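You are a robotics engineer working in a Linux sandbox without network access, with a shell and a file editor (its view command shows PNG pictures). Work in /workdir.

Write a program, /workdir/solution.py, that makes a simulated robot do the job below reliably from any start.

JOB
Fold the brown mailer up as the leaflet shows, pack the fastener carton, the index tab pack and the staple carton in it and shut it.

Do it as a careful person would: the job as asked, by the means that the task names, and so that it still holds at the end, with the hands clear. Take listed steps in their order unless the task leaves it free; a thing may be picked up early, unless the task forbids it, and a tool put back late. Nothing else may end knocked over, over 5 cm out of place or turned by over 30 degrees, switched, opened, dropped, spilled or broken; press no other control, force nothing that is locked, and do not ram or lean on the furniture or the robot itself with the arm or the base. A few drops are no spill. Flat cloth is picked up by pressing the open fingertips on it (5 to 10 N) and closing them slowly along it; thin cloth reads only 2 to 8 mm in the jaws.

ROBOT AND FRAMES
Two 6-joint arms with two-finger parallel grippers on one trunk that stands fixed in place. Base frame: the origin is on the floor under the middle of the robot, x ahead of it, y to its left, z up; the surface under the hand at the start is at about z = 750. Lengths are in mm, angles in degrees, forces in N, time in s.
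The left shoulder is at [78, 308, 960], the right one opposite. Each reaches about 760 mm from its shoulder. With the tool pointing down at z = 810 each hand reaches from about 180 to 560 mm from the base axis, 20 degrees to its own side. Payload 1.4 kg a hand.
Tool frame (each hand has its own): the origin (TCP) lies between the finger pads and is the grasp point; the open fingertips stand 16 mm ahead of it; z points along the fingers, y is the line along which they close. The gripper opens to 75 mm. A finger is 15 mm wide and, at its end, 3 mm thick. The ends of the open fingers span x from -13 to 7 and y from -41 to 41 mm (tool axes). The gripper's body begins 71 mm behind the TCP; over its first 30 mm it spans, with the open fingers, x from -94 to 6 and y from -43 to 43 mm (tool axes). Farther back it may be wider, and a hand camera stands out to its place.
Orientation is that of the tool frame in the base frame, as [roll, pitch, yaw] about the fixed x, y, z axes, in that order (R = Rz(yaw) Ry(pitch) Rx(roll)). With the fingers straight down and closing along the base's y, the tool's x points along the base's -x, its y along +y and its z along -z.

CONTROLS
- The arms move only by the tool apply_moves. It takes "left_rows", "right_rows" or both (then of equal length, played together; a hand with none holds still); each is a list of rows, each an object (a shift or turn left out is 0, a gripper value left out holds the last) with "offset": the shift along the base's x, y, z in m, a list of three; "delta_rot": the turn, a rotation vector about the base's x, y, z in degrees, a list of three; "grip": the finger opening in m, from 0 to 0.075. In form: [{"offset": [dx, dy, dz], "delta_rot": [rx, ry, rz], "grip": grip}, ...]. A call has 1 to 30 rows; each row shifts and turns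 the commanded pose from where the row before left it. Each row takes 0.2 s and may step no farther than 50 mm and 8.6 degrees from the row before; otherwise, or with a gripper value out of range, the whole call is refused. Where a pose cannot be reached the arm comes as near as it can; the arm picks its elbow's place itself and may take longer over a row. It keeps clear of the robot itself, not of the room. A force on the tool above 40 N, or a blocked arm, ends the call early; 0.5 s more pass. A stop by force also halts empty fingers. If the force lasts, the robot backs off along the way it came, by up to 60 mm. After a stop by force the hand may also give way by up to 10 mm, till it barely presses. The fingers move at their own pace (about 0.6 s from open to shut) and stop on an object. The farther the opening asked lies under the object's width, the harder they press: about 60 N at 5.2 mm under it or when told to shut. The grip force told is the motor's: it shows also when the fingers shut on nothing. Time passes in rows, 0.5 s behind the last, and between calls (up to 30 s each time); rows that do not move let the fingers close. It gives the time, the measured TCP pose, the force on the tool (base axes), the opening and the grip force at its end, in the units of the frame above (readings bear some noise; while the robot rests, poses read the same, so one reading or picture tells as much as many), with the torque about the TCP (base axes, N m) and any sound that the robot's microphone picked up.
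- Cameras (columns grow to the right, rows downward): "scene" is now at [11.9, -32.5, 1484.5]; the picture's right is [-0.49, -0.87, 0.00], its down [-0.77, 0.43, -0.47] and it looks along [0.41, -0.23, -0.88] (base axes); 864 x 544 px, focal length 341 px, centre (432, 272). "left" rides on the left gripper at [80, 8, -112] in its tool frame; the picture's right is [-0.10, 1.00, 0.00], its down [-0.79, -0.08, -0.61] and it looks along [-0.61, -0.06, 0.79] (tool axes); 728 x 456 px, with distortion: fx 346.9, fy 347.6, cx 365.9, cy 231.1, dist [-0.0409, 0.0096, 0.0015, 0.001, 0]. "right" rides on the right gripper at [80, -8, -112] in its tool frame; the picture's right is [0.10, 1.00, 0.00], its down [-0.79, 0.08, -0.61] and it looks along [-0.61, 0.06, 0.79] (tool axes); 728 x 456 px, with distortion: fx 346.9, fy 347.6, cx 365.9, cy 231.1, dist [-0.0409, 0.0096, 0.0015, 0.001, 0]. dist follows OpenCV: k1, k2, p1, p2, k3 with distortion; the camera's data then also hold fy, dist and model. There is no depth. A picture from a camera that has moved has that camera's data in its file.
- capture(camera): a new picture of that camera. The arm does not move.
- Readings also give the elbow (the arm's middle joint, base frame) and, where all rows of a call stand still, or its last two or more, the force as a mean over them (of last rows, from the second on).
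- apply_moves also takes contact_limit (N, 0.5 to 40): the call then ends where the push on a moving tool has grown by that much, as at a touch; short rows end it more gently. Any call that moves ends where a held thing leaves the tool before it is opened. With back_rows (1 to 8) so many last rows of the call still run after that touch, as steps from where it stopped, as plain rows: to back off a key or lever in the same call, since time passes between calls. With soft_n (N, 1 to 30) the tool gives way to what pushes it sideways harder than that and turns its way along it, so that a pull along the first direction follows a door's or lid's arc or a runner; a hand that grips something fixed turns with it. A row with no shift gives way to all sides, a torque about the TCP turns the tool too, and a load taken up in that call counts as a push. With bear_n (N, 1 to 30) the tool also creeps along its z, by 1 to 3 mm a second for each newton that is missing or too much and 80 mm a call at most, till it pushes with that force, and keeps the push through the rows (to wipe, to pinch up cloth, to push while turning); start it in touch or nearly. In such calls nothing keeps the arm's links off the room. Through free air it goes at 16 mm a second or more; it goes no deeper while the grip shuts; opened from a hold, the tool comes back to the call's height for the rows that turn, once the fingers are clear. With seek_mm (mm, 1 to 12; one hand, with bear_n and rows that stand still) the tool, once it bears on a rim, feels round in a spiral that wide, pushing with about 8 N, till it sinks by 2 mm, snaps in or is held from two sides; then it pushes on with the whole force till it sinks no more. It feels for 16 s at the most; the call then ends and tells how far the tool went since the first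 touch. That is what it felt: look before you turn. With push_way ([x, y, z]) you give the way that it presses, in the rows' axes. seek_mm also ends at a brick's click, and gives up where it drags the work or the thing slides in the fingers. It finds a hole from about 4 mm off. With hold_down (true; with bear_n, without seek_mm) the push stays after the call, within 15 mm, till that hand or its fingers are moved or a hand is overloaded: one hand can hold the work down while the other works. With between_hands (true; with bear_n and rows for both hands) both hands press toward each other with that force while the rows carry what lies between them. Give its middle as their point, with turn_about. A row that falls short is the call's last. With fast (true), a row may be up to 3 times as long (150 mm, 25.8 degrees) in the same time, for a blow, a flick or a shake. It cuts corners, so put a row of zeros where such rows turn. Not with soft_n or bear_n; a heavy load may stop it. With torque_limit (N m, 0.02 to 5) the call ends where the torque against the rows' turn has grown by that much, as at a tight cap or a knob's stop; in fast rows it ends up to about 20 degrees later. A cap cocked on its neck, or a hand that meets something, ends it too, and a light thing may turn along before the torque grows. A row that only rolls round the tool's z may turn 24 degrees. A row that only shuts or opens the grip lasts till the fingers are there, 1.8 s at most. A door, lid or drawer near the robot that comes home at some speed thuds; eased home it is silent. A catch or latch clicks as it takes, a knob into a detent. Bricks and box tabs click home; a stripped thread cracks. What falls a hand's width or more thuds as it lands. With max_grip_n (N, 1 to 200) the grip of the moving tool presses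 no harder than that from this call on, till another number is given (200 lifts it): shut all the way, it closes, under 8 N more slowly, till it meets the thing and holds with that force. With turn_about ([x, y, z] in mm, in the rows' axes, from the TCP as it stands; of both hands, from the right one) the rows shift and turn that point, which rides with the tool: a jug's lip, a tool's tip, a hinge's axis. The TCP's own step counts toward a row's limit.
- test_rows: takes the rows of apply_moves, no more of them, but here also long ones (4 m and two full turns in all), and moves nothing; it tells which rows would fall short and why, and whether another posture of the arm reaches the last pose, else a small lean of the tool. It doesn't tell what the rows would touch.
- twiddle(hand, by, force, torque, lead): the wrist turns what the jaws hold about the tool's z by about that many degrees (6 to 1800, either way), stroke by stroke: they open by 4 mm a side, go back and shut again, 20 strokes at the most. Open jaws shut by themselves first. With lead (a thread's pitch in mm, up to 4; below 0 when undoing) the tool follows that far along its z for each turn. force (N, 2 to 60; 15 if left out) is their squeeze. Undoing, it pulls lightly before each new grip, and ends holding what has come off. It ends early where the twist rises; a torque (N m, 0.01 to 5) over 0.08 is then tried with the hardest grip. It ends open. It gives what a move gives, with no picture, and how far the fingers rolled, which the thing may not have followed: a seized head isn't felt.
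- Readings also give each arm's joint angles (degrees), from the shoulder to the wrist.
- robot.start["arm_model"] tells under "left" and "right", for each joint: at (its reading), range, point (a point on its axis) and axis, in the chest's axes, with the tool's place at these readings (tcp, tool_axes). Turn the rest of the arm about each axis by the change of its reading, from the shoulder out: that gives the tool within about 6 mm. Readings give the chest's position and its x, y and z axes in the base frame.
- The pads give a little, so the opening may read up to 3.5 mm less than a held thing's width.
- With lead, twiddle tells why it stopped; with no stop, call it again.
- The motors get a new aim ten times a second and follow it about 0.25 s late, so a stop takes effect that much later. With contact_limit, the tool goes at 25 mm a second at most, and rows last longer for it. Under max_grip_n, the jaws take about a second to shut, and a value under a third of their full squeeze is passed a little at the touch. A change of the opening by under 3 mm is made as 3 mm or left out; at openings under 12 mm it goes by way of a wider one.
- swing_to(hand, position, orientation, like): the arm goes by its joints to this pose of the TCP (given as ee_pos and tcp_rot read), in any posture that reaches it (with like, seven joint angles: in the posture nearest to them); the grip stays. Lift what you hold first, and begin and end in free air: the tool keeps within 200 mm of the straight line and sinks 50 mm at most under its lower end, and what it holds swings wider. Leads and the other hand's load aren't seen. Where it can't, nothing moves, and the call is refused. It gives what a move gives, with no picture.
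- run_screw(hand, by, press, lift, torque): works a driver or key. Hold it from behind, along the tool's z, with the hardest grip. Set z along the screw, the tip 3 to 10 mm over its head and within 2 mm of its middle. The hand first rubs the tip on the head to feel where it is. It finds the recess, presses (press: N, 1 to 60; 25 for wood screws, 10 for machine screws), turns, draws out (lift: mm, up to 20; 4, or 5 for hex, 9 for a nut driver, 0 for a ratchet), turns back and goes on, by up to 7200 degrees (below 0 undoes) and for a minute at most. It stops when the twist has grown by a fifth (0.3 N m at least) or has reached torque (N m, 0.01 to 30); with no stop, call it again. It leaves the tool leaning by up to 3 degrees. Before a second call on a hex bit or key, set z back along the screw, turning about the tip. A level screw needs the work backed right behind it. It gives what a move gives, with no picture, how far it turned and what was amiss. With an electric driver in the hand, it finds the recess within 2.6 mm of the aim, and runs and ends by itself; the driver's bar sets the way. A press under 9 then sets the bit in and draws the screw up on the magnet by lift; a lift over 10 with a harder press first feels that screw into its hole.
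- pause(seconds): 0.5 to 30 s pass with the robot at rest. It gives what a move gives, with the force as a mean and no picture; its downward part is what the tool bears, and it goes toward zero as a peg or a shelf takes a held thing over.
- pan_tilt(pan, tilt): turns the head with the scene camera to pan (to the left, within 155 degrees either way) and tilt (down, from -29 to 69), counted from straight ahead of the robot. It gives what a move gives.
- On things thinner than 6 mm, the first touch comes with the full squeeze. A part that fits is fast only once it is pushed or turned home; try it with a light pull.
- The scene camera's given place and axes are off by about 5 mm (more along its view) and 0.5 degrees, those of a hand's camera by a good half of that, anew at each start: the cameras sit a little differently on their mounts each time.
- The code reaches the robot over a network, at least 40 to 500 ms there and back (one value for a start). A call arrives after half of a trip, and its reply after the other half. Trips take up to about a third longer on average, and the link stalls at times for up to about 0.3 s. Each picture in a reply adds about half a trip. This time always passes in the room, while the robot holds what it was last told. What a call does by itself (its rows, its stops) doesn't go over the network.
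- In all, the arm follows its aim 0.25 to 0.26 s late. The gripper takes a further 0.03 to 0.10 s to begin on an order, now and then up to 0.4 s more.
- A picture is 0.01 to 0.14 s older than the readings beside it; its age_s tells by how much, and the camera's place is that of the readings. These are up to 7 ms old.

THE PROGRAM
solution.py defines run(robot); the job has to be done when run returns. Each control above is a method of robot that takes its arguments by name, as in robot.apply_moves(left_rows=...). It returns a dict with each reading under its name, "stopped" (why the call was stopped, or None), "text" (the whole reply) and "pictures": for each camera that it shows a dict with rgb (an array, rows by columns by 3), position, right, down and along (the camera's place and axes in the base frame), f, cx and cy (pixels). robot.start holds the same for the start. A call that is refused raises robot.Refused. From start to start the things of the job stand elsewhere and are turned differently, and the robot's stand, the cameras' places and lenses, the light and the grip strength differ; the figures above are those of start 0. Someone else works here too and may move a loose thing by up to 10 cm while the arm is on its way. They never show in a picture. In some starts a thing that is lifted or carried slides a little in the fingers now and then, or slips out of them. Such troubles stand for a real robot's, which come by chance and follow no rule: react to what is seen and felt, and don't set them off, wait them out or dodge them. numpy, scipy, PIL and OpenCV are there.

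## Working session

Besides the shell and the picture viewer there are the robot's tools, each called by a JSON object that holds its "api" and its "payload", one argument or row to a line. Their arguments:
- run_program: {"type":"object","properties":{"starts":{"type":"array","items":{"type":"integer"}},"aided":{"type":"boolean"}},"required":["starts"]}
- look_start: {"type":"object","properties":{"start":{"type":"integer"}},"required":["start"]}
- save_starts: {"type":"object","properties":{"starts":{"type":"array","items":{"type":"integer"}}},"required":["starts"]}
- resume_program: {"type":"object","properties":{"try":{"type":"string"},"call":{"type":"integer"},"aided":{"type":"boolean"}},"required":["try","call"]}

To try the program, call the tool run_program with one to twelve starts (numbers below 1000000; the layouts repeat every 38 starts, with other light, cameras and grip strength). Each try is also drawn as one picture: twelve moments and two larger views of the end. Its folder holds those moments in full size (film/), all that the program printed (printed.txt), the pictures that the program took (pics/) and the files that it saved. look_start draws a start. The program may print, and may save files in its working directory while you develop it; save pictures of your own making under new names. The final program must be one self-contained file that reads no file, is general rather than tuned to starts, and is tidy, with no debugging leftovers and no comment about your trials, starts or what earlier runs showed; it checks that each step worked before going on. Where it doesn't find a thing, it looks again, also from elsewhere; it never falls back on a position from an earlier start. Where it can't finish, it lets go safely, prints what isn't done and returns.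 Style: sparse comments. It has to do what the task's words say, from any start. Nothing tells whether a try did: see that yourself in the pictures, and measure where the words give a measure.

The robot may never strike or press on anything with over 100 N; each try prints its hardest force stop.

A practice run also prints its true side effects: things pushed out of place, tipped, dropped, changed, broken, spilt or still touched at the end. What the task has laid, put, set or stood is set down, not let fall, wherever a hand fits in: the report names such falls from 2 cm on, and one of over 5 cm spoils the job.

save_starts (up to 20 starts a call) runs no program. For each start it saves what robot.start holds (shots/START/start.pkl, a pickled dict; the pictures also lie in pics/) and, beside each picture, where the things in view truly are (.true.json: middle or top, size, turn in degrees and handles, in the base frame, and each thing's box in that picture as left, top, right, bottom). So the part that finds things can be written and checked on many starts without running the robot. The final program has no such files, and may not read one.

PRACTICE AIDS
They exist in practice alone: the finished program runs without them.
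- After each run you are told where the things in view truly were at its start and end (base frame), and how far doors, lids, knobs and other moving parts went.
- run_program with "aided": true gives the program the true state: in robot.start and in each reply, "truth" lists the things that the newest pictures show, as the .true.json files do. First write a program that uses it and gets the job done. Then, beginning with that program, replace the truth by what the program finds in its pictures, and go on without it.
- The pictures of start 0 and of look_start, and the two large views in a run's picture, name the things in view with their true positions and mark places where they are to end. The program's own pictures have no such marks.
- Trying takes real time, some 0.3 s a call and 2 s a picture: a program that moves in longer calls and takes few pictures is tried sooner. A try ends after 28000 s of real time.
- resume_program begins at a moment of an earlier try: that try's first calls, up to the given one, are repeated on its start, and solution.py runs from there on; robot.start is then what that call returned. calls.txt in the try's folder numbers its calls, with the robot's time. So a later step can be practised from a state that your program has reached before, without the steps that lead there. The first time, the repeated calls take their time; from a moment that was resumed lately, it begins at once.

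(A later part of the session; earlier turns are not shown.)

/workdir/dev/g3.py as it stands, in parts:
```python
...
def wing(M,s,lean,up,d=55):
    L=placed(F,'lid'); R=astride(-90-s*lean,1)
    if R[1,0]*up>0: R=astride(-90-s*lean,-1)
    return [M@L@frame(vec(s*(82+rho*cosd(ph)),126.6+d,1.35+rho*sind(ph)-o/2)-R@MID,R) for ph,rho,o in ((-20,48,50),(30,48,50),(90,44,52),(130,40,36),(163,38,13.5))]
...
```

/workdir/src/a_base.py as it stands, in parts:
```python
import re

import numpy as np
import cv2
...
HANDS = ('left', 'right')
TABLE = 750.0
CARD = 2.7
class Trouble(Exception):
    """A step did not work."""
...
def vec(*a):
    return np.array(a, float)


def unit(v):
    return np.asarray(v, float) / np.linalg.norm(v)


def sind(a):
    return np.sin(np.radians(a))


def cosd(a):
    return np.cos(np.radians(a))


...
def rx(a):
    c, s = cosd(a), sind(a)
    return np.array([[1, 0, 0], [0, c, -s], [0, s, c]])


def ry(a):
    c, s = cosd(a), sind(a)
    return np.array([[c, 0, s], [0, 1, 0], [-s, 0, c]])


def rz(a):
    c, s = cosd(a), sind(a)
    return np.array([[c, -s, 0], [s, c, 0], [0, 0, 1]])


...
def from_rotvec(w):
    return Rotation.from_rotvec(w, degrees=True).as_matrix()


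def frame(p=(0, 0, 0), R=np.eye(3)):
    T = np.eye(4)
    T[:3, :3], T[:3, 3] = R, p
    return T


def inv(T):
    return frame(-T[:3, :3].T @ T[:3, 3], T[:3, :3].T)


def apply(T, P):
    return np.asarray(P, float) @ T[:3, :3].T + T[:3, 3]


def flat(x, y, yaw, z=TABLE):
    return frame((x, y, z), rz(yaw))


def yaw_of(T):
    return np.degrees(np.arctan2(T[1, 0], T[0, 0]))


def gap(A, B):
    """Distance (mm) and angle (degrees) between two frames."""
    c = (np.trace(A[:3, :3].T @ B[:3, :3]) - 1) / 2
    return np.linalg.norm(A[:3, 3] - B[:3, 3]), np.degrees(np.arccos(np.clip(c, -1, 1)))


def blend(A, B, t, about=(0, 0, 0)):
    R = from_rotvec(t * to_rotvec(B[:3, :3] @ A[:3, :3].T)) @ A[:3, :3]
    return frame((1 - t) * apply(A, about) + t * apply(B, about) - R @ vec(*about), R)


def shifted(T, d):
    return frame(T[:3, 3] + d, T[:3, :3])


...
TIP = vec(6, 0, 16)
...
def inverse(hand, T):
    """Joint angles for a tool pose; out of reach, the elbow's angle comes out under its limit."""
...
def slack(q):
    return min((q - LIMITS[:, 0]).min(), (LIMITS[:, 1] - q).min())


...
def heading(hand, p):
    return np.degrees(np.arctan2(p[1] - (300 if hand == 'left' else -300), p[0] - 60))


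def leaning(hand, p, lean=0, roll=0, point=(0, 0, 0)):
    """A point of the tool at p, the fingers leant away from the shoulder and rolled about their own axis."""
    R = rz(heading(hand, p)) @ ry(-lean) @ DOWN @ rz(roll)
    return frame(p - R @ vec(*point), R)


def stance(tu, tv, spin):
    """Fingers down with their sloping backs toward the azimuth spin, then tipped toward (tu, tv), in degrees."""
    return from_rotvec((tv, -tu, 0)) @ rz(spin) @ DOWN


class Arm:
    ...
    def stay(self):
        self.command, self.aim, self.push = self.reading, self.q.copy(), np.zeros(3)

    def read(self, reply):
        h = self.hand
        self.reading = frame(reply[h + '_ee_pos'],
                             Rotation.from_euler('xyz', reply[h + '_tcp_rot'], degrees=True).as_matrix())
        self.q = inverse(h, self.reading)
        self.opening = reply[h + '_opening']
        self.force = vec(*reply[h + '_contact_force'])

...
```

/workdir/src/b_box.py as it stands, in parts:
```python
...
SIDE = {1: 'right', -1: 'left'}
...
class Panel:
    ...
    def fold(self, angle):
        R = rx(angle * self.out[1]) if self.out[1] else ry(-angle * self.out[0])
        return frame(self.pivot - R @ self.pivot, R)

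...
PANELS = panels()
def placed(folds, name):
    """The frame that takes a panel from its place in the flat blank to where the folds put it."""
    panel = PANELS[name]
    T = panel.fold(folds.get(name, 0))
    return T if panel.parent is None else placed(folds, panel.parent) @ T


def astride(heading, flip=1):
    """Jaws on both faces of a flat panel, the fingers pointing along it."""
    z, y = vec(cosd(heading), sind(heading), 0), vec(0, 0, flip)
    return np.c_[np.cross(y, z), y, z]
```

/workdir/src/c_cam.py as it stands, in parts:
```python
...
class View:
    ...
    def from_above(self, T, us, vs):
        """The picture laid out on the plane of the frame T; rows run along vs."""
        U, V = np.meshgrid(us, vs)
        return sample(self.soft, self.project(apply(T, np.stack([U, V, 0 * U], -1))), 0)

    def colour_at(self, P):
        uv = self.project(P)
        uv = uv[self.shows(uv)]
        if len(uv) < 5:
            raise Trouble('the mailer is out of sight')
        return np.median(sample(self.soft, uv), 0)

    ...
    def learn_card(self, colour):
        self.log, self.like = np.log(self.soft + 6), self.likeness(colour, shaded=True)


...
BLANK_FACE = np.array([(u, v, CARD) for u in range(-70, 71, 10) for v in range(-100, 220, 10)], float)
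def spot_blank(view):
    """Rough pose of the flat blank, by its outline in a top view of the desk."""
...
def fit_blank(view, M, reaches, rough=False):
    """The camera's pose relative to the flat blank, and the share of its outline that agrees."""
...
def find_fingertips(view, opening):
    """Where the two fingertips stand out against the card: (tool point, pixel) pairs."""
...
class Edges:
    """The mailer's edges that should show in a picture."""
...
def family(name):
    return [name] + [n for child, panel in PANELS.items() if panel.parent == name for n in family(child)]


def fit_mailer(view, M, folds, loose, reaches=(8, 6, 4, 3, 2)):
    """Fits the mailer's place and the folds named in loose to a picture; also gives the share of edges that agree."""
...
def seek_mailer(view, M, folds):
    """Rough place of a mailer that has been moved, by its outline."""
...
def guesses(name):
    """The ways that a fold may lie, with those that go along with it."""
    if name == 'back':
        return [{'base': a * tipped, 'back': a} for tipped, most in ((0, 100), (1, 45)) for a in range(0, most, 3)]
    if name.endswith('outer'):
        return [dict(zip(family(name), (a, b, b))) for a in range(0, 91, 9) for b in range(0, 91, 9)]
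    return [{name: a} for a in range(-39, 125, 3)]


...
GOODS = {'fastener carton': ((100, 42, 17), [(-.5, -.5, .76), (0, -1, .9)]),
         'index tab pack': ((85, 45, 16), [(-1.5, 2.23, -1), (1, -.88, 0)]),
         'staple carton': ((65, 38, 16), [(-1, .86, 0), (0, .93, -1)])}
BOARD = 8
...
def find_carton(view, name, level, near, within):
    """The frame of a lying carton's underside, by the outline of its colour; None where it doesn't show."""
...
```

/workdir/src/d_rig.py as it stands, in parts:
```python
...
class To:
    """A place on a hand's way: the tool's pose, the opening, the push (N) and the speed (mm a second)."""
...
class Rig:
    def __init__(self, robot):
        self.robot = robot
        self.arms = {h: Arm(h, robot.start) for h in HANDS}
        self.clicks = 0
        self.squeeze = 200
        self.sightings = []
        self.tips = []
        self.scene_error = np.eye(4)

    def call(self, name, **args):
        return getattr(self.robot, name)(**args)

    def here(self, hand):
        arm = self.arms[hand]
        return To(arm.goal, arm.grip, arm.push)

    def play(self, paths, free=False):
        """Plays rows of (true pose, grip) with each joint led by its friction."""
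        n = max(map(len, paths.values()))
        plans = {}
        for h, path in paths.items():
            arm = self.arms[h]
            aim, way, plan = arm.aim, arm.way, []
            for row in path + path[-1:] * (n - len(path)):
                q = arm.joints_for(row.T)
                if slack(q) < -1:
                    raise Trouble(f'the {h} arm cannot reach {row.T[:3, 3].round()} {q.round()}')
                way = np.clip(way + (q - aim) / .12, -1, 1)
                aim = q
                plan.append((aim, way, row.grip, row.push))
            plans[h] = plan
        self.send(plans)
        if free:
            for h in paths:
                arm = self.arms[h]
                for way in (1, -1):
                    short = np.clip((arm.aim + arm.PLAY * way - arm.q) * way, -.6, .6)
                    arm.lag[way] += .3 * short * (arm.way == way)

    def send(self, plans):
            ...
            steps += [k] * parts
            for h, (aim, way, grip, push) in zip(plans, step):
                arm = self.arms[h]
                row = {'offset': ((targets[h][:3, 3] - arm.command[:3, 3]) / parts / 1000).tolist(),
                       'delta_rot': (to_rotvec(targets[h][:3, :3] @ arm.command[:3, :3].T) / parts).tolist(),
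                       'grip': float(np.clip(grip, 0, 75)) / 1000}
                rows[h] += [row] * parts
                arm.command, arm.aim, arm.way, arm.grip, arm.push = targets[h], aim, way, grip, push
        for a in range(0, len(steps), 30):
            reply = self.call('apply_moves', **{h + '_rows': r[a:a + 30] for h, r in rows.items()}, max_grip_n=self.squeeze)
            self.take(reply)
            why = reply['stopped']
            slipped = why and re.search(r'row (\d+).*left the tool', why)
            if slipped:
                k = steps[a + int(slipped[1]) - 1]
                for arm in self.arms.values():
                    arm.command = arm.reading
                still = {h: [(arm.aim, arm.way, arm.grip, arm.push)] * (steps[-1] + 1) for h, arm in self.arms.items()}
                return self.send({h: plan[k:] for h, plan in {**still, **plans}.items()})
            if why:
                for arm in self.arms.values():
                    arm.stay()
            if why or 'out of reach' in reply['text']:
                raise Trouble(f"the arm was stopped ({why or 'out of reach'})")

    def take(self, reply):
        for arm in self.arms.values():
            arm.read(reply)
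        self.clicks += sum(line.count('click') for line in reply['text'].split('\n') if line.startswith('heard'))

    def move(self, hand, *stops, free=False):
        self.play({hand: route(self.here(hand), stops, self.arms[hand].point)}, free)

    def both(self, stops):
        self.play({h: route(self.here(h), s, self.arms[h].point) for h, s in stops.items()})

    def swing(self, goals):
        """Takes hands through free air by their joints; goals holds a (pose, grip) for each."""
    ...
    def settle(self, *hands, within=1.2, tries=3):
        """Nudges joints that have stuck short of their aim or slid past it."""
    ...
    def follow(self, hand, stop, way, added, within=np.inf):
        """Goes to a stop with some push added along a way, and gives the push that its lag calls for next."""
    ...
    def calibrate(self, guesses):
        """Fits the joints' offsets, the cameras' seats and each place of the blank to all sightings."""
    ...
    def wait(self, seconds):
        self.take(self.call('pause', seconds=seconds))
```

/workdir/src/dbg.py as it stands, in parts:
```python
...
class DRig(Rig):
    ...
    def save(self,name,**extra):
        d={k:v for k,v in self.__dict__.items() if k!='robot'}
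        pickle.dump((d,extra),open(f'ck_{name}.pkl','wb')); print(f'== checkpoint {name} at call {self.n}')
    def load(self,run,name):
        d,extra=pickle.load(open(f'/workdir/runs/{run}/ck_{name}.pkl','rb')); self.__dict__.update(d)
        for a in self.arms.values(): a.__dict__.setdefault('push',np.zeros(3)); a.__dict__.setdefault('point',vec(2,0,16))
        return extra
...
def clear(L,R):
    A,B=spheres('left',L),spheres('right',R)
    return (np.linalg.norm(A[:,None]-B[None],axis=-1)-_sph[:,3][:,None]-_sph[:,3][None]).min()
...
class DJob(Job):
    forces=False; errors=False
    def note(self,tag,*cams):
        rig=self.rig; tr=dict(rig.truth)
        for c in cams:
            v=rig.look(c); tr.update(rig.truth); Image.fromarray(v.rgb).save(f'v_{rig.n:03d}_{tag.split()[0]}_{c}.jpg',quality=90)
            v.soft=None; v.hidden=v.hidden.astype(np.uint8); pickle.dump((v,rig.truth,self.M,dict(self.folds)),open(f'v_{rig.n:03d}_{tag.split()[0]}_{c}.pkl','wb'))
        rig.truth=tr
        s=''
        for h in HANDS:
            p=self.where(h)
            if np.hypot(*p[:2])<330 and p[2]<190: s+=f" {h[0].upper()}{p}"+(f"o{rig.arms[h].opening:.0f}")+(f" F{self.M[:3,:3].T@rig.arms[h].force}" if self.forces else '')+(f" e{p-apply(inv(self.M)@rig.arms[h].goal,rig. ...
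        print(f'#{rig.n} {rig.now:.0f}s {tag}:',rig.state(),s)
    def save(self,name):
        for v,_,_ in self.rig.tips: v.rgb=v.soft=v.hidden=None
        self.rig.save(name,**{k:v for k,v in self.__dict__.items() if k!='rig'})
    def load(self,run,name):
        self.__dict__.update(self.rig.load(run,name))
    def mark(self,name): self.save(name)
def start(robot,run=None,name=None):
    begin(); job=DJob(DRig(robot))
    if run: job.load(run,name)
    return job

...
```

```bash
cd /workdir; for s in 41 43 44 46 47 48 49 50 51; do echo "== $s"; grep -E "squeezed|pressed|heard|wall:" runs/060_start$s/out.txt | head -12 | sed -E 's/ (F|B|lfe|rfe|lbe|rbe|lo|ro|lt|rt|li|ri)=(89|90)\.[0-9]//g; s/  +/ /g; s/ (lfe|rfe|lbe|rbe|F|B)=[-0-9.]+//g' | cut -c1-170; done
```

```text
== 41
#259 610s squeezed: M=382,-245,752 -88 t0 lt=73.7 li=106.5 L[-87.9 -0.2 14.8]o9 R[85.3 36.8 35.9]o2
 !! 261 heard: click, click
#263 616s pressed 2: M=382,-245,751 -88 t0 L[-86.4 -45.2 75.4]o19 R[85.3 36.9 35.7]o2
#267 623s wall: M=382,-245,752 -88 t0 li=91.8 L[-87.3 5. 22.7]o9 R[84.9 37.2 35.8]o2
#301 678s squeezed: M=375,-105,751 -94 t0 rt=70.3 ri=109.8 L[-92.5 0.3 18.4]o9 R[88.2 -4.7 10.1]o8
#305 685s pressed 0: M=375,-105,751 -94 t0 rt=69.7 ri=109.0 L[-92.5 0.4 18.2]o9 R[ 89.1 -45.4 76.5]o19
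#309 691s wall: M=375,-105,752 -94 t0 rt=71.7 ri=108.5 L[-92.1 0.2 18.6]o9 R[87.5 6.2 28. ]o9
#434 934s squeezed: M=383,-104,752 -109 t0 lt=88.1 rt=69.6 ri=107.4 L=8.2 rw=7.0 L[-49.6 -62.8 45.1]o3 R[ 47.8 68.3 131.6]o14
#474 1039s squeezed: M=398,-131,752 -83 t0 ro=88.0 lt=88.0 rt=65.5 ri=87.6 L=4.5 lw=20.4 T=61.8 L[-52.5 66.3 118. ]o13 R[ 55.5 -58.8 44.6]o3
== 43
#244 560s squeezed: M=404,-239,752 -86 t0 lt=18.1 L[-89.7 -1.1 5.2]o2 R[84.9 31.5 40.1]o2
#248 566s pressed 0: M=405,-239,751 -86 t0 lt=18.1 L[-92.6 -44. 69.3]o18 R[85.1 31.8 40. ]o2
#252 572s wall: M=405,-238,752 -86 t0 lt=18.1 L[-91.2 4.8 22.5]o1 R[84.5 32.1 40.1]o2
#285 623s squeezed: M=334,-97,752 -122 t0 lt=18.1 L=94.2 L[-117.3 1.8 14.9]o1 R[97.1 21.7 25.7]o0
#289 629s pressed 0: M=334,-97,752 -122 t0 lt=18.1 L=95.8 rw=-4.6 T=-2.8 L[-116.2 1.5 14.9]o1 R[107.6 -22.7 80.7]o18
#293 635s wall: M=333,-98,752 -122 t0 lt=18.1 L=92.6 lw=-4.0 L[-115.8 1.2 14.8]o1 R[95. 23.3 32.9]o0
== 44
#256 550s squeezed: M=397,-233,751 -91 t0 lt=72.2 li=108.0 L[-87.8 -2.2 14.1]o9 R[87.6 33.4 36.6]o2
 !! 258 heard: click, click
#260 556s pressed 2: M=397,-233,751 -91 t0 L[-87.4 -47.7 75.1]o18 R[87.5 33.8 36.5]o2
#264 561s wall: M=398,-233,752 -91 t0 L[-87.7 2.8 22.7]o9 R[87.3 34.3 36.8]o2
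#298 608s squeezed: M=384,-94,752 -93 t0 rt=70.7 ri=109.4 L[-93.6 -1.1 18.2]o9 R[88.7 -4.6 10.6]o8
#302 614s pressed 0: M=384,-94,751 -93 t0 rt=69.3 ri=109.4 L[-93.4 -0.7 18. ]o9 R[ 91.2 -46.9 75.7]o19
#306 619s wall: M=384,-94,751 -93 t0 rt=75.6 ri=104.6 L[-93.3 -0.7 18.3]o9 R[88.1 7. 29.8]o9
#431 828s squeezed: M=391,-94,752 -106 t0 rt=77.5 ri=101.8 L=7.5 rw=7.8 L[-51.6 -63.1 43.6]o2 R[ 48.2 68.3 131. ]o14
 !! 442 heard: click, click
#470 922s squeezed: M=406,-119,751 -81 t0 lt=88.4 rt=81.8 ri=97.5 L=7.1 lw=16.0 T=65.5 L[-51.3 63.9 117.6]o13 R[ 55.2 -60.2 41.9]o2
#520 989s pressed: M=393,-101,752 -76 t0 ri=88.2 L=76.5 lw=-16.5 rw=-21.3 T=100.9 L[ 5.3 -39.6 69.5]o60 R[18.7 66.9 40.4]o0
== 46
#255 629s squeezed: M=387,-244,751 -90 t0 lt=74.3 li=105.9 L[-90.1 -0.4 15. ]o9 R[86.9 32.1 34.9]o2
 !! 257 heard: click, click
#259 636s pressed 2: M=387,-244,752 -90 t0 L[-88.5 -45.2 73.6]o19 R[87. 32.1 34.8]o2
#263 643s wall: M=387,-244,752 -90 t0 L[-90. 2.6 23. ]o9 R[86.6 32.3 34.8]o2
#297 701s squeezed: M=387,-112,752 -95 t0 rt=76.3 ri=103.9 L[-94.3 1.4 18.4]o9 R[87.3 0.5 14. ]o9
 !! 299 heard: click, click
#301 707s pressed 2: M=387,-112,751 -95 t0 L[-94.3 1.7 18.3]o9 R[ 86.6 -43.8 76.3]o19
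#305 714s wall: M=387,-112,752 -95 t0 L[-94.5 1.8 18.3]o9 R[87.1 5.9 25.6]o9
#436 972s squeezed: M=391,-112,752 -109 t0 lt=87.9 L=8.2 rw=8.7 L[-56. -60.9 41.3]o2 R[ 47.5 67.8 131.3]o13
#475 1079s squeezed: M=407,-140,752 -86 t0 lt=87.7 rt=88.2 li=91.7 L=4.7 lw=24.0 L[-54. 67.9 115.8]o13 R[ 55. -59.4 44.3]o3
#527 1165s pressed: M=396,-115,752 -76 t0 lt=95.5 rt=92.5 li=84.7 ri=86.9 L=71.7 lw=-12.6 rw=-16.6 T=103.1 L[ 5.6 -38.6 76.4]o60 R[19.7 70.7 40.2]o0
== 47
#248 514s squeezed: M=386,-239,752 -86 t0 lt=74.2 li=106.0 L[-89.2 -0.7 12.6]o8 R[88.6 31.6 38.5]o2
 !! 250 heard: click, click
#252 519s pressed 2: M=386,-239,751 -86 t0 L[-91.1 -42.7 74.5]o18 R[88.7 31.6 38.4]o2
#256 524s wall: M=386,-238,752 -86 t0 li=91.7 L[-89.2 4.4 26. ]o8 R[88.1 31.5 38.3]o2
#290 570s squeezed: M=379,-99,751 -93 t0 rt=74.7 ri=105.5 L[-90.5 6.8 21.9]o9 R[88.5 -2.2 12.8]o8
 !! 292 heard: click, click
#294 575s pressed 2: M=379,-99,751 -93 t0 L[-90.4 7.1 21.7]o9 R[ 89.8 -44.5 75.1]o18
#298 580s wall: M=379,-99,752 -93 t0 L[-90.4 7. 21.8]o9 R[87.8 5.3 27.2]o9
== 48
#250 521s squeezed: M=399,-234,751 -89 t0 lt=73.0 li=107.2 L[-87.4 1. 15.9]o9 R[88.9 34.3 31.5]o2
 !! 252 heard: click, click
#254 526s pressed 2: M=399,-234,751 -89 t0 L[-90.8 -46.9 73. ]o18 R[88.9 34.5 31.3]o2
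#258 531s wall: M=399,-234,752 -89 t0 L[-87.4 4.6 27.2]o9 R[88.5 34.9 31.3]o2
#289 573s squeezed: M=391,-109,752 -95 t0 rt=71.4 ri=108.7 L[-95.2 7.7 22.4]o9 R[87.6 -3.3 10.8]o9
#293 578s pressed 0: M=391,-109,751 -95 t0 rt=69.4 ri=109.3 L[-95.1 8.1 22.2]o9 R[ 89.7 -47.4 75.3]o18
#297 584s wall: M=391,-109,752 -95 t0 rt=68.8 ri=111.3 L[-95.3 8.1 22.3]o9 R[87.1 8.3 28. ]o9
== 49
TB pinch:240 < raise_back_wall:410 < work:781 < run:6 Trouble('the right back ear is not between the fingers')
== 50
#245 512s squeezed: M=387,-240,751 -87 t0 lt=70.9 li=109.2 L[-84.6 4.1 14.7]o9 R[88.3 30.5 39.4]o2
 !! 247 heard: click, click
#249 518s pressed 2: M=387,-240,751 -87 t0 L[-87.8 -45. 75.8]o18 R[88.4 30.6 39.2]o2
#253 523s wall: M=388,-238,752 -87 t0 li=91.7 L[-85.5 5.5 19.7]o9 R[87.6 30.9 39.6]o2
#286 566s squeezed: M=372,-98,752 -94 t0 rt=73.1 ri=107.1 L[-92.6 8.8 15.1]o9 R[88.5 -5. 10.6]o8
 !! 288 heard: click, click
#290 572s pressed 2: M=372,-99,751 -94 t0 L[-92.5 9. 14.8]o9 R[ 90.2 -46.5 74.3]o19
#294 577s wall: M=372,-99,752 -94 t0 L[-92.5 8.8 15. ]o9 R[87.7 6.1 27.8]o9
#423 780s squeezed: M=379,-106,752 -108 t0 L=8.6 rw=8.9 L[-57.6 -59.3 42.1]o3 R[ 49.8 65.4 130.6]o13
#464 876s squeezed: M=400,-127,751 -84 t0 lt=88.1 rt=88.4 lw=160.8 L[-52.2 55.6 112.9]o13 R[ 56.2 -57.2 43.7]o3
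#513 939s pressed: M=380,-99,751 -76 t0 rt=93.5 ri=85.9 L=82.8 lw=92.8 rw=-23.0 T=71.6 L[ 1.1 -44.7 65.3]o60 R[18.7 66.5 38.8]o0
== 51
TB pinch:240 < raise_back_wall:410 < work:781 < run:6 Trouble('the right back ear is not between the fingers')
```

```bash
cd /workdir; grep -h "!!" runs/0[3-6]*/out.txt | sed -E 's/^ *!! [0-9]+ //; s/[0-9]+(\.[0-9]+)?/N/g' | sort | uniq -c | sort -rn | head -20 | cut -c1-330; grep -h hover runs/060*/out.txt | cut -c1-70
```

```text
     16 heard: click, click
     11 stopped in row N (left hand): the held thing left the tool; the commanded pose is now the measured one
      7 stopped in row N (right hand): the held thing left the tool; the commanded pose is now the measured one
      3 stops so far: N stopped in row N (left hand): the arm was blocked (hand on something outside); the commanded pose is now the measured one
      1 the right forearm leant on something, up to N N
      1 the left forearm leant on something, up to N N
#329 728s hover  [397.3  96.  758. ] 86.2: M=360,-130,751 -71 t0 B=87.
#363 788s hover  [483.8  98.6 758. ] 89.8: M=360,-130,751 -71 t0 B=87.
#395 847s hover  [568.7  99.5 758. ] 93.1: M=360,-130,751 -71 t0 B=87.
#326 651s hover  [393.8 184.7 758. ] 83.7: M=372,-121,751 -69 t0 B=87.
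#357 698s hover  [480.6 184.3 758. ] 87.6: M=372,-121,751 -69 t0 B=87.
#390 748s hover  [566.9 180.2 758. ] 90.2: M=372,-121,751 -69 t0 B=87.
#324 751s hover  [431.  203.6 758. ] 87.3: M=368,-135,751 -72 t0 lt=88
#358 812s hover  [515.2 206.8 758. ] 90.3: M=368,-136,751 -72 t0 lt=88
#392 874s hover  [603.1 210.9 758. ] 94.9: M=368,-136,751 -72 t0  
#316 619s hover : M=266,-368,912 -121 t46 B=86.7 rt=73.0 ri=95.3 
#314 608s hover  [352.1 194.8 758. ] 85.8: M=361,-125,751 -70 t0   L[-
#348 656s hover  [437.3 195.5 758. ] 89.2: M=361,-125,751 -70 t0   L[-
#382 704s hover  [522.  193.2 758. ] 91.8: M=361,-125,751 -70 t0  
```

```bash
cd /workdir; cat > /tmp/edit1.py <<'EOF'
import re
p='src/d_rig.py'; s=open(p).read()
s=s.replace("""        for a in range(0, len(steps), 30):
            reply""","""        reached = True
        for a in range(0, len(steps), 30):
            reply""")
s=s.replace("""                    arm.stay()
            if why or 'out of reach' in reply['text']:
                raise Trouble(f"the arm was stopped ({why or 'out of reach'})")
""","""                    arm.stay()
                raise Trouble(why)
            reached &= 'out of reach' not in reply['text']
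        if not reached:
            raise Trouble('a pose was out of reach')
""")
s=s.replace("""raise Trouble(f'the {h} arm cannot reach {row.T[:3, 3].round()} {q.round()}')""","""raise Trouble(f'the {h} arm cannot reach {row.T[:3, 3].round()} (joints {q.round()})')""")
s=s.replace("""        self.scene_error = np.eye(4)
""","""        self.scene_error = np.eye(4)
        self.misfit = np.inf
""")
open(p,'w').write(s)
p='src/c_cam.py'; s=open(p).read()
s=s.replace("""    return [{name: a} for a in range(-39, 125, 3)]""","""    if name == 'lid':
        return [{'lid': a, 'flap': np.interp(a, (70, 84), (63, 90))} for a in range(-9, 100, 3)]
    return [{name: a} for a in range(-39, 125, 3)]""")
s=s.replace("""    if name.endswith('outer'):
        return [dict(zip(family(name), (a, b, b))) for a in range(0, 91, 9) for b in range(0, 91, 9)]
""","")
open(p,'w').write(s)
p='src/a_base.py'; s=open(p).read()
s=s.replace("import re\n","import re\nfrom contextlib import suppress\n")
open(p,'w').write(s)
EOF
python3 /tmp/edit1.py
cat > src/e_job.py <<'EOF'
from d_rig import *


# ---------------------------------------------------------------- the job

PARK = {'left': leaning('left', (250, 450, 960)), 'right': leaning('right', (250, -450, 960))}
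OTHER = {'left': 'right', 'right': 'left'}
MIDDLE = vec(2, 0, 16)
PALM = vec(6, 0, -71)
CLEAR = 100
SET_TIME = 8
CARTON_LEAN = 32
HOLD_LEAN = 38

# Where the mailer is put for each stage, so that both arms reach what they need.
FLAT_YAW = -52
HELD_YAW = {'right': -85, 'left': -93}
WALL_PLACE = flat(392, -102, -93)
PACK_PLACE = flat(374, -130, -70)
WING_PLACE = {1: flat(395, -105, -108), -1: flat(412, -125, -83)}
LID_PLACE = flat(395, -105, -82)


def reach_of(hand, p):
    return np.hypot(p[0] - 60, p[1] - (300 if hand == 'left' else -300))


def at_ease(hand, T):
    q = inverse(hand, T)
    return slack(q) > 10 and q[2] > 54


def lean_for(hand, p, least=0, roll=0):
    """The least lean at which a hand's fingertips get to p with the joints well off their stops."""
    return next((a for a in range(least, 40, 2) if at_ease(hand, leaning(hand, p, a, roll, TIP))), 40)


def near(A, B, far, turned):
    return (np.array(gap(A, B)) < (far, turned)).all()


class Job:
    """M is the mailer's frame as last measured, folds its creases' angles, held the panel that each hand holds."""

    def __init__(self, rig):
        self.rig = rig
        self.M = np.eye(4)
        self.folds = dict.fromkeys(PANELS, 0.)
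        self.held = {}
        self.places = []
        self.colours = {}
        self.home = None
        self.level = CARD
        self.picked_at = None

    def to(self, hand, p, pose, grip=None, push=(0, 0, 0), speed=120):
        """A stop for the hand's working point, all in the mailer's frame."""
        R = stance(*pose) if np.ndim(pose) == 1 else pose
        T = self.M @ frame(vec(*p) - R @ self.rig.arms[hand].point, R)
        return To(T, grip, self.M[:3, :3] @ vec(*push), speed)

    def where(self, hand):
        arm = self.rig.arms[hand]
        return apply(inv(self.M) @ arm.pose, arm.point)

    def park(self, *hands):
        away = {h: (PARK[h], None) for h in hands if not near(self.rig.arms[h].goal, PARK[h], 3, 2)}
        if away:
            self.rig.swing(away)

    def turn_head(self, pan):
        self.rig.take(self.rig.call('pan_tilt', pan=pan, tilt=60))

    # ------------------------------------------------------------ finding and placing the blank

    def find_blank(self):
        for pan in (-15, -35, 5):
            self.turn_head(pan)
            view = self.rig.look('scene')
            seen, agreed = fit_blank(view, spot_blank(view), (8, 5, 3, 2))
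            if agreed > .7:
                X = view.T @ inv(seen)
                return flat(X[0, 3], X[1, 3], yaw_of(X)), view, seen
        raise Trouble('the flat mailer is nowhere to be seen')

    def sight(self, hand, M):
        """Looks at the blank from four poses of a hand and fits the arms to what it sees."""
        rig, count = self.rig, 0
        for back, up, lean, roll in ((40, 115, 10, 0), (10, 60, 24, 55), (10, 60, 10, -55), (30, 50, 34, 0)):
            def pose(p):
                return leaning(hand, p, lean_for(hand, p, lean, roll), roll, TIP)

            p = M[:3, 3] + rz(heading(hand, M[:3, 3])) @ vec(-back, 0, up)
            p[0] = max(p[0], 330)
            while not at_ease(hand, pose(p)) and reach_of(hand, p) > 400:
                p = p + rz(heading(hand, p)) @ vec(-8, 0, 2)
            rig.swing({hand: (pose(p), 75)})
            shot = rig.look(hand)
            T, agreed = fit_blank(shot, M, (24, 20, 16, 12, 8, 5, 3, 3), rough=True)
            if agreed > .6:
                rig.sightings.append((hand, shot.q, T, len(self.places) - 1))
                rig.tips += [(shot, tip, uv) for tip, uv in find_fingertips(shot, rig.arms[hand].opening)]
                M = rig.calibrate(self.places)
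                count += 1
        self.park(hand)
        return M, count

    def survey(self):
        """Finds the blank and uses it as a target to calibrate both arms."""
        rig = self.rig
        for _ in range(3):
            M, view, seen = self.find_blank()
            kept = len(rig.sightings), len(rig.tips), len(self.places)
            X = view.told @ inv(seen)
            self.places.append(flat(X[0, 3], X[1, 3], yaw_of(X)))
            M, left = self.sight('left', M)
            M, right = self.sight('right', M)
            _, again, still = self.find_blank()
            self.note(f'survey {left} {right} {rig.misfit:.2f} {M[:2, 3]} {yaw_of(M):.1f}')
            if min(left, right) >= 3 and gap(X, again.told @ inv(still))[0] < 8 and rig.misfit < 2:
                rig.scene_error = inv(again.told) @ M @ still
                self.M = M
                self.card = again.colour_at(apply(again.T @ inv(still), BLANK_FACE))
                return
            del rig.sightings[kept[0]:], rig.tips[kept[1]:], self.places[kept[2]:]
        raise Trouble('the mailer could not be measured')

    def workplace(self):
        """Where the blank is folded: clear of the goods board and short of the leaflet."""
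        xs, ys = np.arange(600, 900, 3.), np.arange(-380, -80, 3.)
        top = self.rig.look('scene').from_above(flat(0, 0, 0), xs, ys)
        white = ((top[..., 2] > 1.15 * self.card[2]) & (top[..., 2] > .78 * top[..., 0])).mean(0) > .08
        foot = xs[white.argmax()] if white.any() else xs[-1]
        self.note(f'leaflet {foot}')
        return flat(np.clip(foot - 312, 368, 388), -232, FLAT_YAW)

    def drag(self, goal):
        """Slides the flat blank with one fingertip of each hand."""
        rig = self.rig
        n = int(max(np.divide(gap(self.M, goal), (25, 6)).max(), 1)) + 1
        way = [blend(self.M, goal, t) for t in np.linspace(0, 1, n + 1)]
        spots = [(s * u, v, CARD) for s in (1, -1) for u, v in
                 ((70, -95), (70, -30), (70, 30), (70, 90), (60, 160), (50, 265), (115, -85), (115, 85), (110, 188),
                  (130, -35), (130, 35), (205, -30), (205, 30))]
        tracks = np.array([apply(T, spots) for T in way])
        nearest = np.array([T[0, 3] - 60 for T in way])[:, None]
        ease = {h: np.minimum(np.minimum(620 - reach_of(h, tracks.T).T, reach_of(h, tracks.T).T - 230),
                              2 * (tracks[..., 0] - np.maximum(nearest, 250)) + 40).min(0) for h in HANDS}
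        apart = tracks[:, :, None] - tracks[:, None]
        score = np.minimum(np.minimum(ease['left'][:, None], ease['right'][None]),
                           np.minimum(np.linalg.norm(apart[0], axis=-1) - 230, apart[..., 1].min(0) - 110))
        down, landing, pulling = vec(0, 0, -9), {}, {}
        for h, k in zip(HANDS, np.unravel_index(score.argmax(), score.shape)):
            track = tracks[:, k]
            rig.arms[h].point = TIP
            lean = max(lean_for(h, p, 8) for p in track)
            poses = [leaning(h, p, lean, 0, TIP) for p in track]
            pulls = [2.7 * unit(d + 1e-6) + down for d in np.diff(track, axis=0)]
            landing[h] = [To(shifted(poses[0], (0, 0, 12))), To(poses[0], speed=25), To(poses[0], push=down, speed=30)]
            pulling[h] = [To(blend(A, B, t, TIP), 0, pull) for A, B, pull in zip(poses[:1] + poses, poses, pulls[:1] + pulls)
                          for t in (.34, .67, 1)]
        rig.swing({h: (shifted(stops[0].T, (0, 0, 50)), 0) for h, stops in landing.items()})
        rig.both(landing)
        rig.play(pulling)
        for _ in range(8):
            short = {h: a.short * (1, 1, 0) for h, a in rig.arms.items()}
            if max(map(np.linalg.norm, short.values())) < 4:
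                break
            rig.play({h: [To(a.goal, 0, a.push + .1 * np.clip(short[h], -7, 7))] * 2 for h, a in rig.arms.items()})
        rig.both({h: [To(a.pose, push=down, speed=30)] for h, a in rig.arms.items()})
        self.rise(*HANDS)
        self.park(*HANDS)

    def place_blank(self):
        self.park(*HANDS)
        self.survey()
        self.home = self.workplace()
        for _ in range(6):
            if near(self.M, self.home, 9, 3):
                return self.survey()
            self.drag(self.home)
            self.M = self.find_blank()[0]
            self.note(f'dragged {self.M[:2, 3]} {yaw_of(self.M):.1f}')
        raise Trouble('the blank does not follow the fingers')

    # ------------------------------------------------------------ measuring the mailer

    def picture(self):
        view = self.rig.look('scene')
        view.learn_card(self.card)
        return view

    def locate(self, *loose, unsure=()):
        """Measures the mailer's place and some folds; those in unsure may lie anywhere."""
        view = self.picture()
        M, folds, share = fit = fit_mailer(view, self.M, self.folds, loose)
        if share < .5 and not self.held:
            moved = fit_mailer(view, seek_mailer(view, self.M, self.folds), self.folds, loose)
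            M, folds, share = moved if moved[2] > 1.3 * share else fit
        for name in unsure:
            ways = guesses(name)
            part = family(next(iter(ways[0])))
            folds = max(({**folds, **way} for way in ways), key=lambda f: Edges(view, M, f, part).score())
            loose = tuple({**dict.fromkeys(loose), **ways[0]})
        if unsure:
            M, folds, share = fit_mailer(view, M, folds, loose, (3, 2, 2))
        self.note(f'located {M[:2, 3]} {yaw_of(M):.1f} ' + ' '.join(f'{k}={folds[k]:.1f}' for k in loose) + f' {share:.2f}', view=view)
        if share < .25:
            raise Trouble('the mailer does not look as it should')
        self.M, self.folds = M, folds

    def check(self, name, least, *loose):
        self.locate(*loose, unsure=(name,))
        if self.folds[name] < least:
            raise Trouble(f'the {name} is not folded far enough')

    def spot(self, name, u, v, angle=None, z=0):
        """A point of a panel that is folded by an angle, and the way that its inner face looks."""
        T = placed(self.folds if angle is None else {**self.folds, name: angle}, name)
        return apply(T, (u, v, z)), T[:3, 2]

    # ------------------------------------------------------------ hands on the card

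    def aloft(self, hand, T, height):
        """A pose raised till the fingertips are that high, and leant as far as the arm needs."""
        T = shifted(T, (0, 0, max(TABLE + height - apply(T, TIP)[2], 0)))
        tip = apply(T, TIP)
        axis = rz(heading(hand, tip)) @ vec(0, -1, 0)
        poses = [frame(tip - R @ TIP, R) for R in (from_rotvec(a * axis) @ T[:3, :3] for a in range(0, 30, 3))]
        return next((P for P in poses if at_ease(hand, P)), poses[-1])

    def rise(self, *hands, height=CLEAR):
        arms = self.rig.arms
        for h in hands:
            self.held.pop(h, None)
        self.rig.both({h: [To(arms[h].goal, speed=40), To(self.aloft(h, arms[h].goal, height))] for h in hands})

    def over(self, hand, stop):
        """Brings a hand through the air to above a stop."""
        if apply(self.rig.arms[hand].goal, TIP)[2] < TABLE + CLEAR - 3:
            self.rise(hand)
        self.rig.swing({hand: (self.aloft(hand, stop.T, CLEAR), stop.grip)})

    def pin(self, hand, u, v, pose, force):
        """Holds the card down on the table with a shut hand."""
        self.rig.arms[hand].point = TIP
        self.over(hand, self.to(hand, (u, v, 0), pose, 0))
        self.rig.move(hand, self.to(hand, (u, v, 22), pose), self.to(hand, (u, v, CARD), pose, speed=25),
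                      self.to(hand, (u, v, CARD), pose, push=(0, 0, -force), speed=25))
        self.folds['base'], self.held[hand] = 0, 'base'
        self.note(f'pinned {hand}')

    def pinch(self, hand, name, u, v, R, opening=36):
        """Takes a panel by its faces, the fingertips at (u, v) of it."""
        rig = self.rig
        rig.arms[hand].point = MIDDLE
        T = placed(self.folds, name)
        p, R = apply(T, (u, v, CARD / 2)), T[:3, :3] @ R
        before = self.to(hand, p - 37 * R[:, 2], R, opening)
        self.over(hand, before)
        rig.move(hand, before, self.to(hand, p, R, speed=60))
        rig.settle(hand)
        rig.move(hand, *[self.to(hand, p, R, g, speed=40) for g in (14, 8, 0, 0, 0, 0)])
        self.note(f'pinched {name}')
        if not .5 < rig.arms[hand].opening < 5:
            raise Trouble(f'the {name} is not between the fingers')
        self.held[hand] = name

    def carry(self, hand, M, press=3, **folds):
        """Slides the mailer, and changes folds, by the panel that a hand holds."""
        arm, name = self.rig.arms[hand], self.held[hand]
        grasp = inv(self.M @ placed(self.folds, name)) @ arm.goal
        stops = []
        for t in np.linspace(0, 1, 7)[1:]:
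            now = {**self.folds, **{k: self.folds[k] * (1 - t) + a * t for k, a in folds.items()}}
            stops.append(To(blend(self.M, M, t) @ placed(now, name) @ grasp, push=(0, 0, -press * (not now['base'])), speed=60))
        self.rig.move(hand, *stops)
        self.M, self.folds = M, now
        if arm.opening < .5:
            raise Trouble(f'the {name} has slipped from the fingers')

    def press(self, hand, force):
        self.rig.move(hand, To(self.rig.arms[hand].goal, push=(0, 0, -force), speed=25))

    def let_go(self, hand, opening=24):
        T = self.rig.arms[hand].goal
        self.rig.move(hand, To(T, speed=30), *[To(T, opening)] * 3, To(shifted(T, -35 * T[:3, 2]), speed=70))
        self.rise(hand)

    def gate(self, s):
        """A pose beside the box's front corner, from which a hand gets to the front wall clear of the lid."""
        R = rx(-90) @ astride(90 + s * HOLD_LEAN, -s)
        return self.M @ frame(vec(s * 150, -80, 105) - R @ MIDDLE, R)

    def free(self, *hands):
        """Lets go of the mailer and parks these hands."""
        for s, hand in SIDE.items():
            name = self.held.get(hand) if hand in hands else None
            if name == 'base':
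                self.rise(hand)
            elif name:
                self.let_go(hand)
            if name == 'front' and self.folds['right outer']:
                self.rig.move(hand, To(self.gate(s)))
        self.park(*hands)
        # Left alone, the blank tips up rather than lift its lid off the table.
        if not self.held and self.folds['back'] < 20:
            self.folds['base'] = self.folds['back']

    def hold_blank(self, hand):
        """Holds the blank flat by its front wall and turns it for the other hand."""
        if self.held.get(hand) != 'front':
            self.free(*HANDS)
            self.locate('base', 'back', 'front')
            self.pinch(hand, 'front', *((32, -102, astride(100)) if hand == 'right' else (-50, -102, astride(60))))
            self.carry(hand, self.M, base=0)
            self.carry(hand, flat(*self.home[:2, 3], HELD_YAW[hand]))
            self.press(hand, 10)
        self.locate('back', 'front')

    def hold_box(self, s, place):
        """Holds the box by its front wall and sets it at a place."""
        hand = SIDE[s]
        if self.held.get(hand) != 'front':
            self.free(*HANDS)
            self.locate('lid')
            self.rig.swing({hand: (self.gate(s), 30)})
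            self.pinch(hand, 'front', s * 52, -102, astride(90 + s * HOLD_LEAN, -s), opening=30)
        if not near(self.M, place, 8, 3):
            self.carry(hand, place, press=2)
        self.press(hand, 10)
        self.locate('lid')

    def hold_wall(self, s):
        """Grips a double wall, from above unless the fingers already straddle it."""
        rig, hand = self.rig, SIDE[s]
        rig.arms[hand].point = TIP
        stop = self.to(hand, (s * 89, 4, 24), (0, 37, 90), 18, speed=30)
        if not near(rig.arms[hand].goal, stop.T, 40, 20):
            self.over(hand, To(stop.T, 30))
            rig.move(hand, To(shifted(stop.T, (0, 0, 55)), speed=60))
            rig.settle(hand)
        elif hand in self.held:
            rig.move(hand, To(rig.arms[hand].goal, speed=30), *[To(rig.arms[hand].goal, 18)] * 3)
        rig.move(hand, stop, *[To(stop.T, 0)] * 5)
        self.note('wall', 'scene')
        if not 6 < rig.arms[hand].opening < 13:
            raise Trouble(f'the {hand} wall is not between the fingers')
        self.held[hand] = hand + ' outer'

    def sweep(self, hand, name, u, v, angles, pose, moment, z):
        """Takes a fingertip round a panel's hinge, pushing on its outer face; pose depends on the angle."""
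        lever = (vec(u, v, 0) - PANELS[name].pivot) @ PANELS[name].out
        stops = []
        for a, share in angles:
            p, inward = self.spot(name, u, v, a, z)
            stops.append(self.to(hand, p, pose(a), push=share * moment / lever * inward, speed=50))
        self.rig.move(hand, *stops)

    def crease(self, hand, name, u, v, start, pose, moment, most=158, last=1, z=0):
        """Folds a panel nearly flat and holds it there, so that it springs back to about a right angle."""
        angles = np.linspace(start, most, 12)
        self.sweep(hand, name, u, v, zip(angles, np.interp(angles, (most - 30, most), (1, last))), pose, moment, z)
        self.rig.wait(SET_TIME)
        self.note(f'flat {name}')
        self.sweep(hand, name, u, v, [(most - 15, .8), (130, .5), (110, .2), (90, 0), (78, 0)], pose, moment, z)
        self.folds[name] = 93
        self.rise(hand)

    # ------------------------------------------------------------ front wall and ears

    def peel(self, u, force=10, angle=40):
        """Tips the front half up by the friction of a fingertip on its cut edge; it stays a little off the table."""
        rig, edge, R = self.rig, vec(u, -126.2, 0), stance(6, 6, -6)
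        base, pin = PANELS['base'], rig.here('left')
        out, lever = base.out, (edge - base.pivot) @ base.out
        rig.arms['right'].point = vec(6, 20 * np.sign(R[:, 1] @ out), 16)

        def braced(share):
            return To(pin.T, push=pin.push + self.M[:3, :3] @ (share * force * out), speed=10)

        def pressing(a, speed):
            T = base.fold(a)
            push = T[:3, :3] @ (-force * np.interp(a, (0, 9), (.7, 1)) * out + (0, 0, min(a / 7, 1.4)))
            return self.to('right', apply(T, edge), rx(a / 2) @ R, push=push, speed=speed)

        def support(view, a):
            M, folds, _ = fit_mailer(view, self.M, {**self.folds, 'base': a, 'back': a, 'front': a / 4}, ('base', 'back', 'front'))
            return Edges(view, M, folds).score()

        self.over('right', self.to('right', edge + 8 * out, R, 40))
        for _ in range(4):
            if self.folds['back'] > 3.5:
                return
            rig.move('right', self.to('right', edge + 7 * out + (0, 0, 8), R, speed=90))
            rig.settle('right')
            rig.move('right', self.to('right', edge + 5 * out, R, push=(0, 0, -5), speed=18))
            rig.both({'right': [self.to('right', edge, R, push=-.7 * force * out + (0, 0, -5), speed=5)], 'left': [braced(.6)]})
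            self.note(f'loaded {(edge - self.where("right")) @ out:.1f}')
            view = None
            if (edge - self.where('right')) @ out < 9:
                rig.move('right', pressing(0, 5), pressing(250 / lever, 6), pressing(600 / lever, 12),
                         *[pressing(a, lever / 4.5) for a in np.linspace(600 / lever, angle, 7)[1:]])
                view = self.picture()
                self.note(f'peeled {support(view, angle - 3):.0f} {support(view, 0):.0f}', view=view)
            rig.both({'right': [To(rig.arms['right'].goal, speed=12)], 'left': [braced(0)]})
            rig.move('right', self.to('right', edge + 9 * out + (0, 0, 10), rx(17) @ R, speed=50))
            if view and support(view, angle - 3) > support(view, 0):
                self.folds['back'] = 8
                return
            self.locate(unsure=('back',))
            self.folds['base'], force = 0, 1.06 * force
        raise Trouble('the card does not come off the table')

    def crease_front_wall(self):
        rig, u, spot, stand = self.rig, 52, (-35, 35), (26, 7, 80)

        def pose(a):
            return stance(-14, np.interp(a, (20, 150), (35, 20)), 0)

        if self.folds['front'] > 75:
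            return
        if self.folds['back'] < 3.5 and not near(self.M, self.home, 15, 5):
            self.place_blank()
        self.pin('left', -20, 85, (34, 10, 70), 19)
        self.peel(u)
        rig.move('right', self.to('right', (u, -140, 10), pose(20), speed=60), self.to('right', (u, -131, 4), pose(20), speed=30),
                 self.to('right', (u, -116, 4), pose(20), speed=20))
        self.rise('left', height=40)
        rig.move('left', *[self.to('left', (*spot, z), stand, push=(0, 0, -force), speed=speed)
                           for z, force, speed in ((40, 0, 120), (15, 0, 40), (CARD, 0, 15), (CARD, 22, 25))])
        self.note('pinned')
        self.crease('right', 'front', u, -114, 10, pose, 150, 156, 5)
        self.rise('left')
        self.folds.update({'left front ear': -27, 'right front ear': -27})
        self.free(*HANDS)
        self.check('front', 75, 'base', 'back', 'left front ear', 'right front ear')

    def crease_front_ear(self, s):
        hand, name = SIDE[s], SIDE[s] + ' front ear'

        def pose(a):
            return stance(-20, 8, np.interp(a, (-50, 165), (0, 55))) if s > 0 else stance(30, 0, 108)

        self.hold_blank(SIDE[-s])
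        self.rig.arms[hand].point = MIDDLE
        first = self.to(hand, self.spot(name, s * 130, -95, -62, -4)[0], pose(-62), 0)
        self.over(hand, first)
        self.rig.move(hand, first)
        self.crease(hand, name, s * 130, -95, -45, pose, 55, z=-4)
        self.check(name, 80, 'back', 'front')

    def crease_back_ear(self, s):
        """The back wall's crease has kept a slight bend, so a fingertip fits under the ear's far corner."""
        rig, hand, name, v = self.rig, SIDE[s], SIDE[s] + ' back ear', 102

        def pose(a):
            return stance(-s * np.interp(a, (20, 160), (33, 25)), 13 if s > 0 else 8, 90 if s > 0 else 80)

        if s > 0:
            self.hold_blank('left')
        else:
            self.pin('right', 45, 25, (0, 6, 0), 16)
            self.locate('back', 'front')
        rig.arms[hand].point = TIP
        self.over(hand, self.to(hand, (s * 156, v, 0), pose(0), 0))
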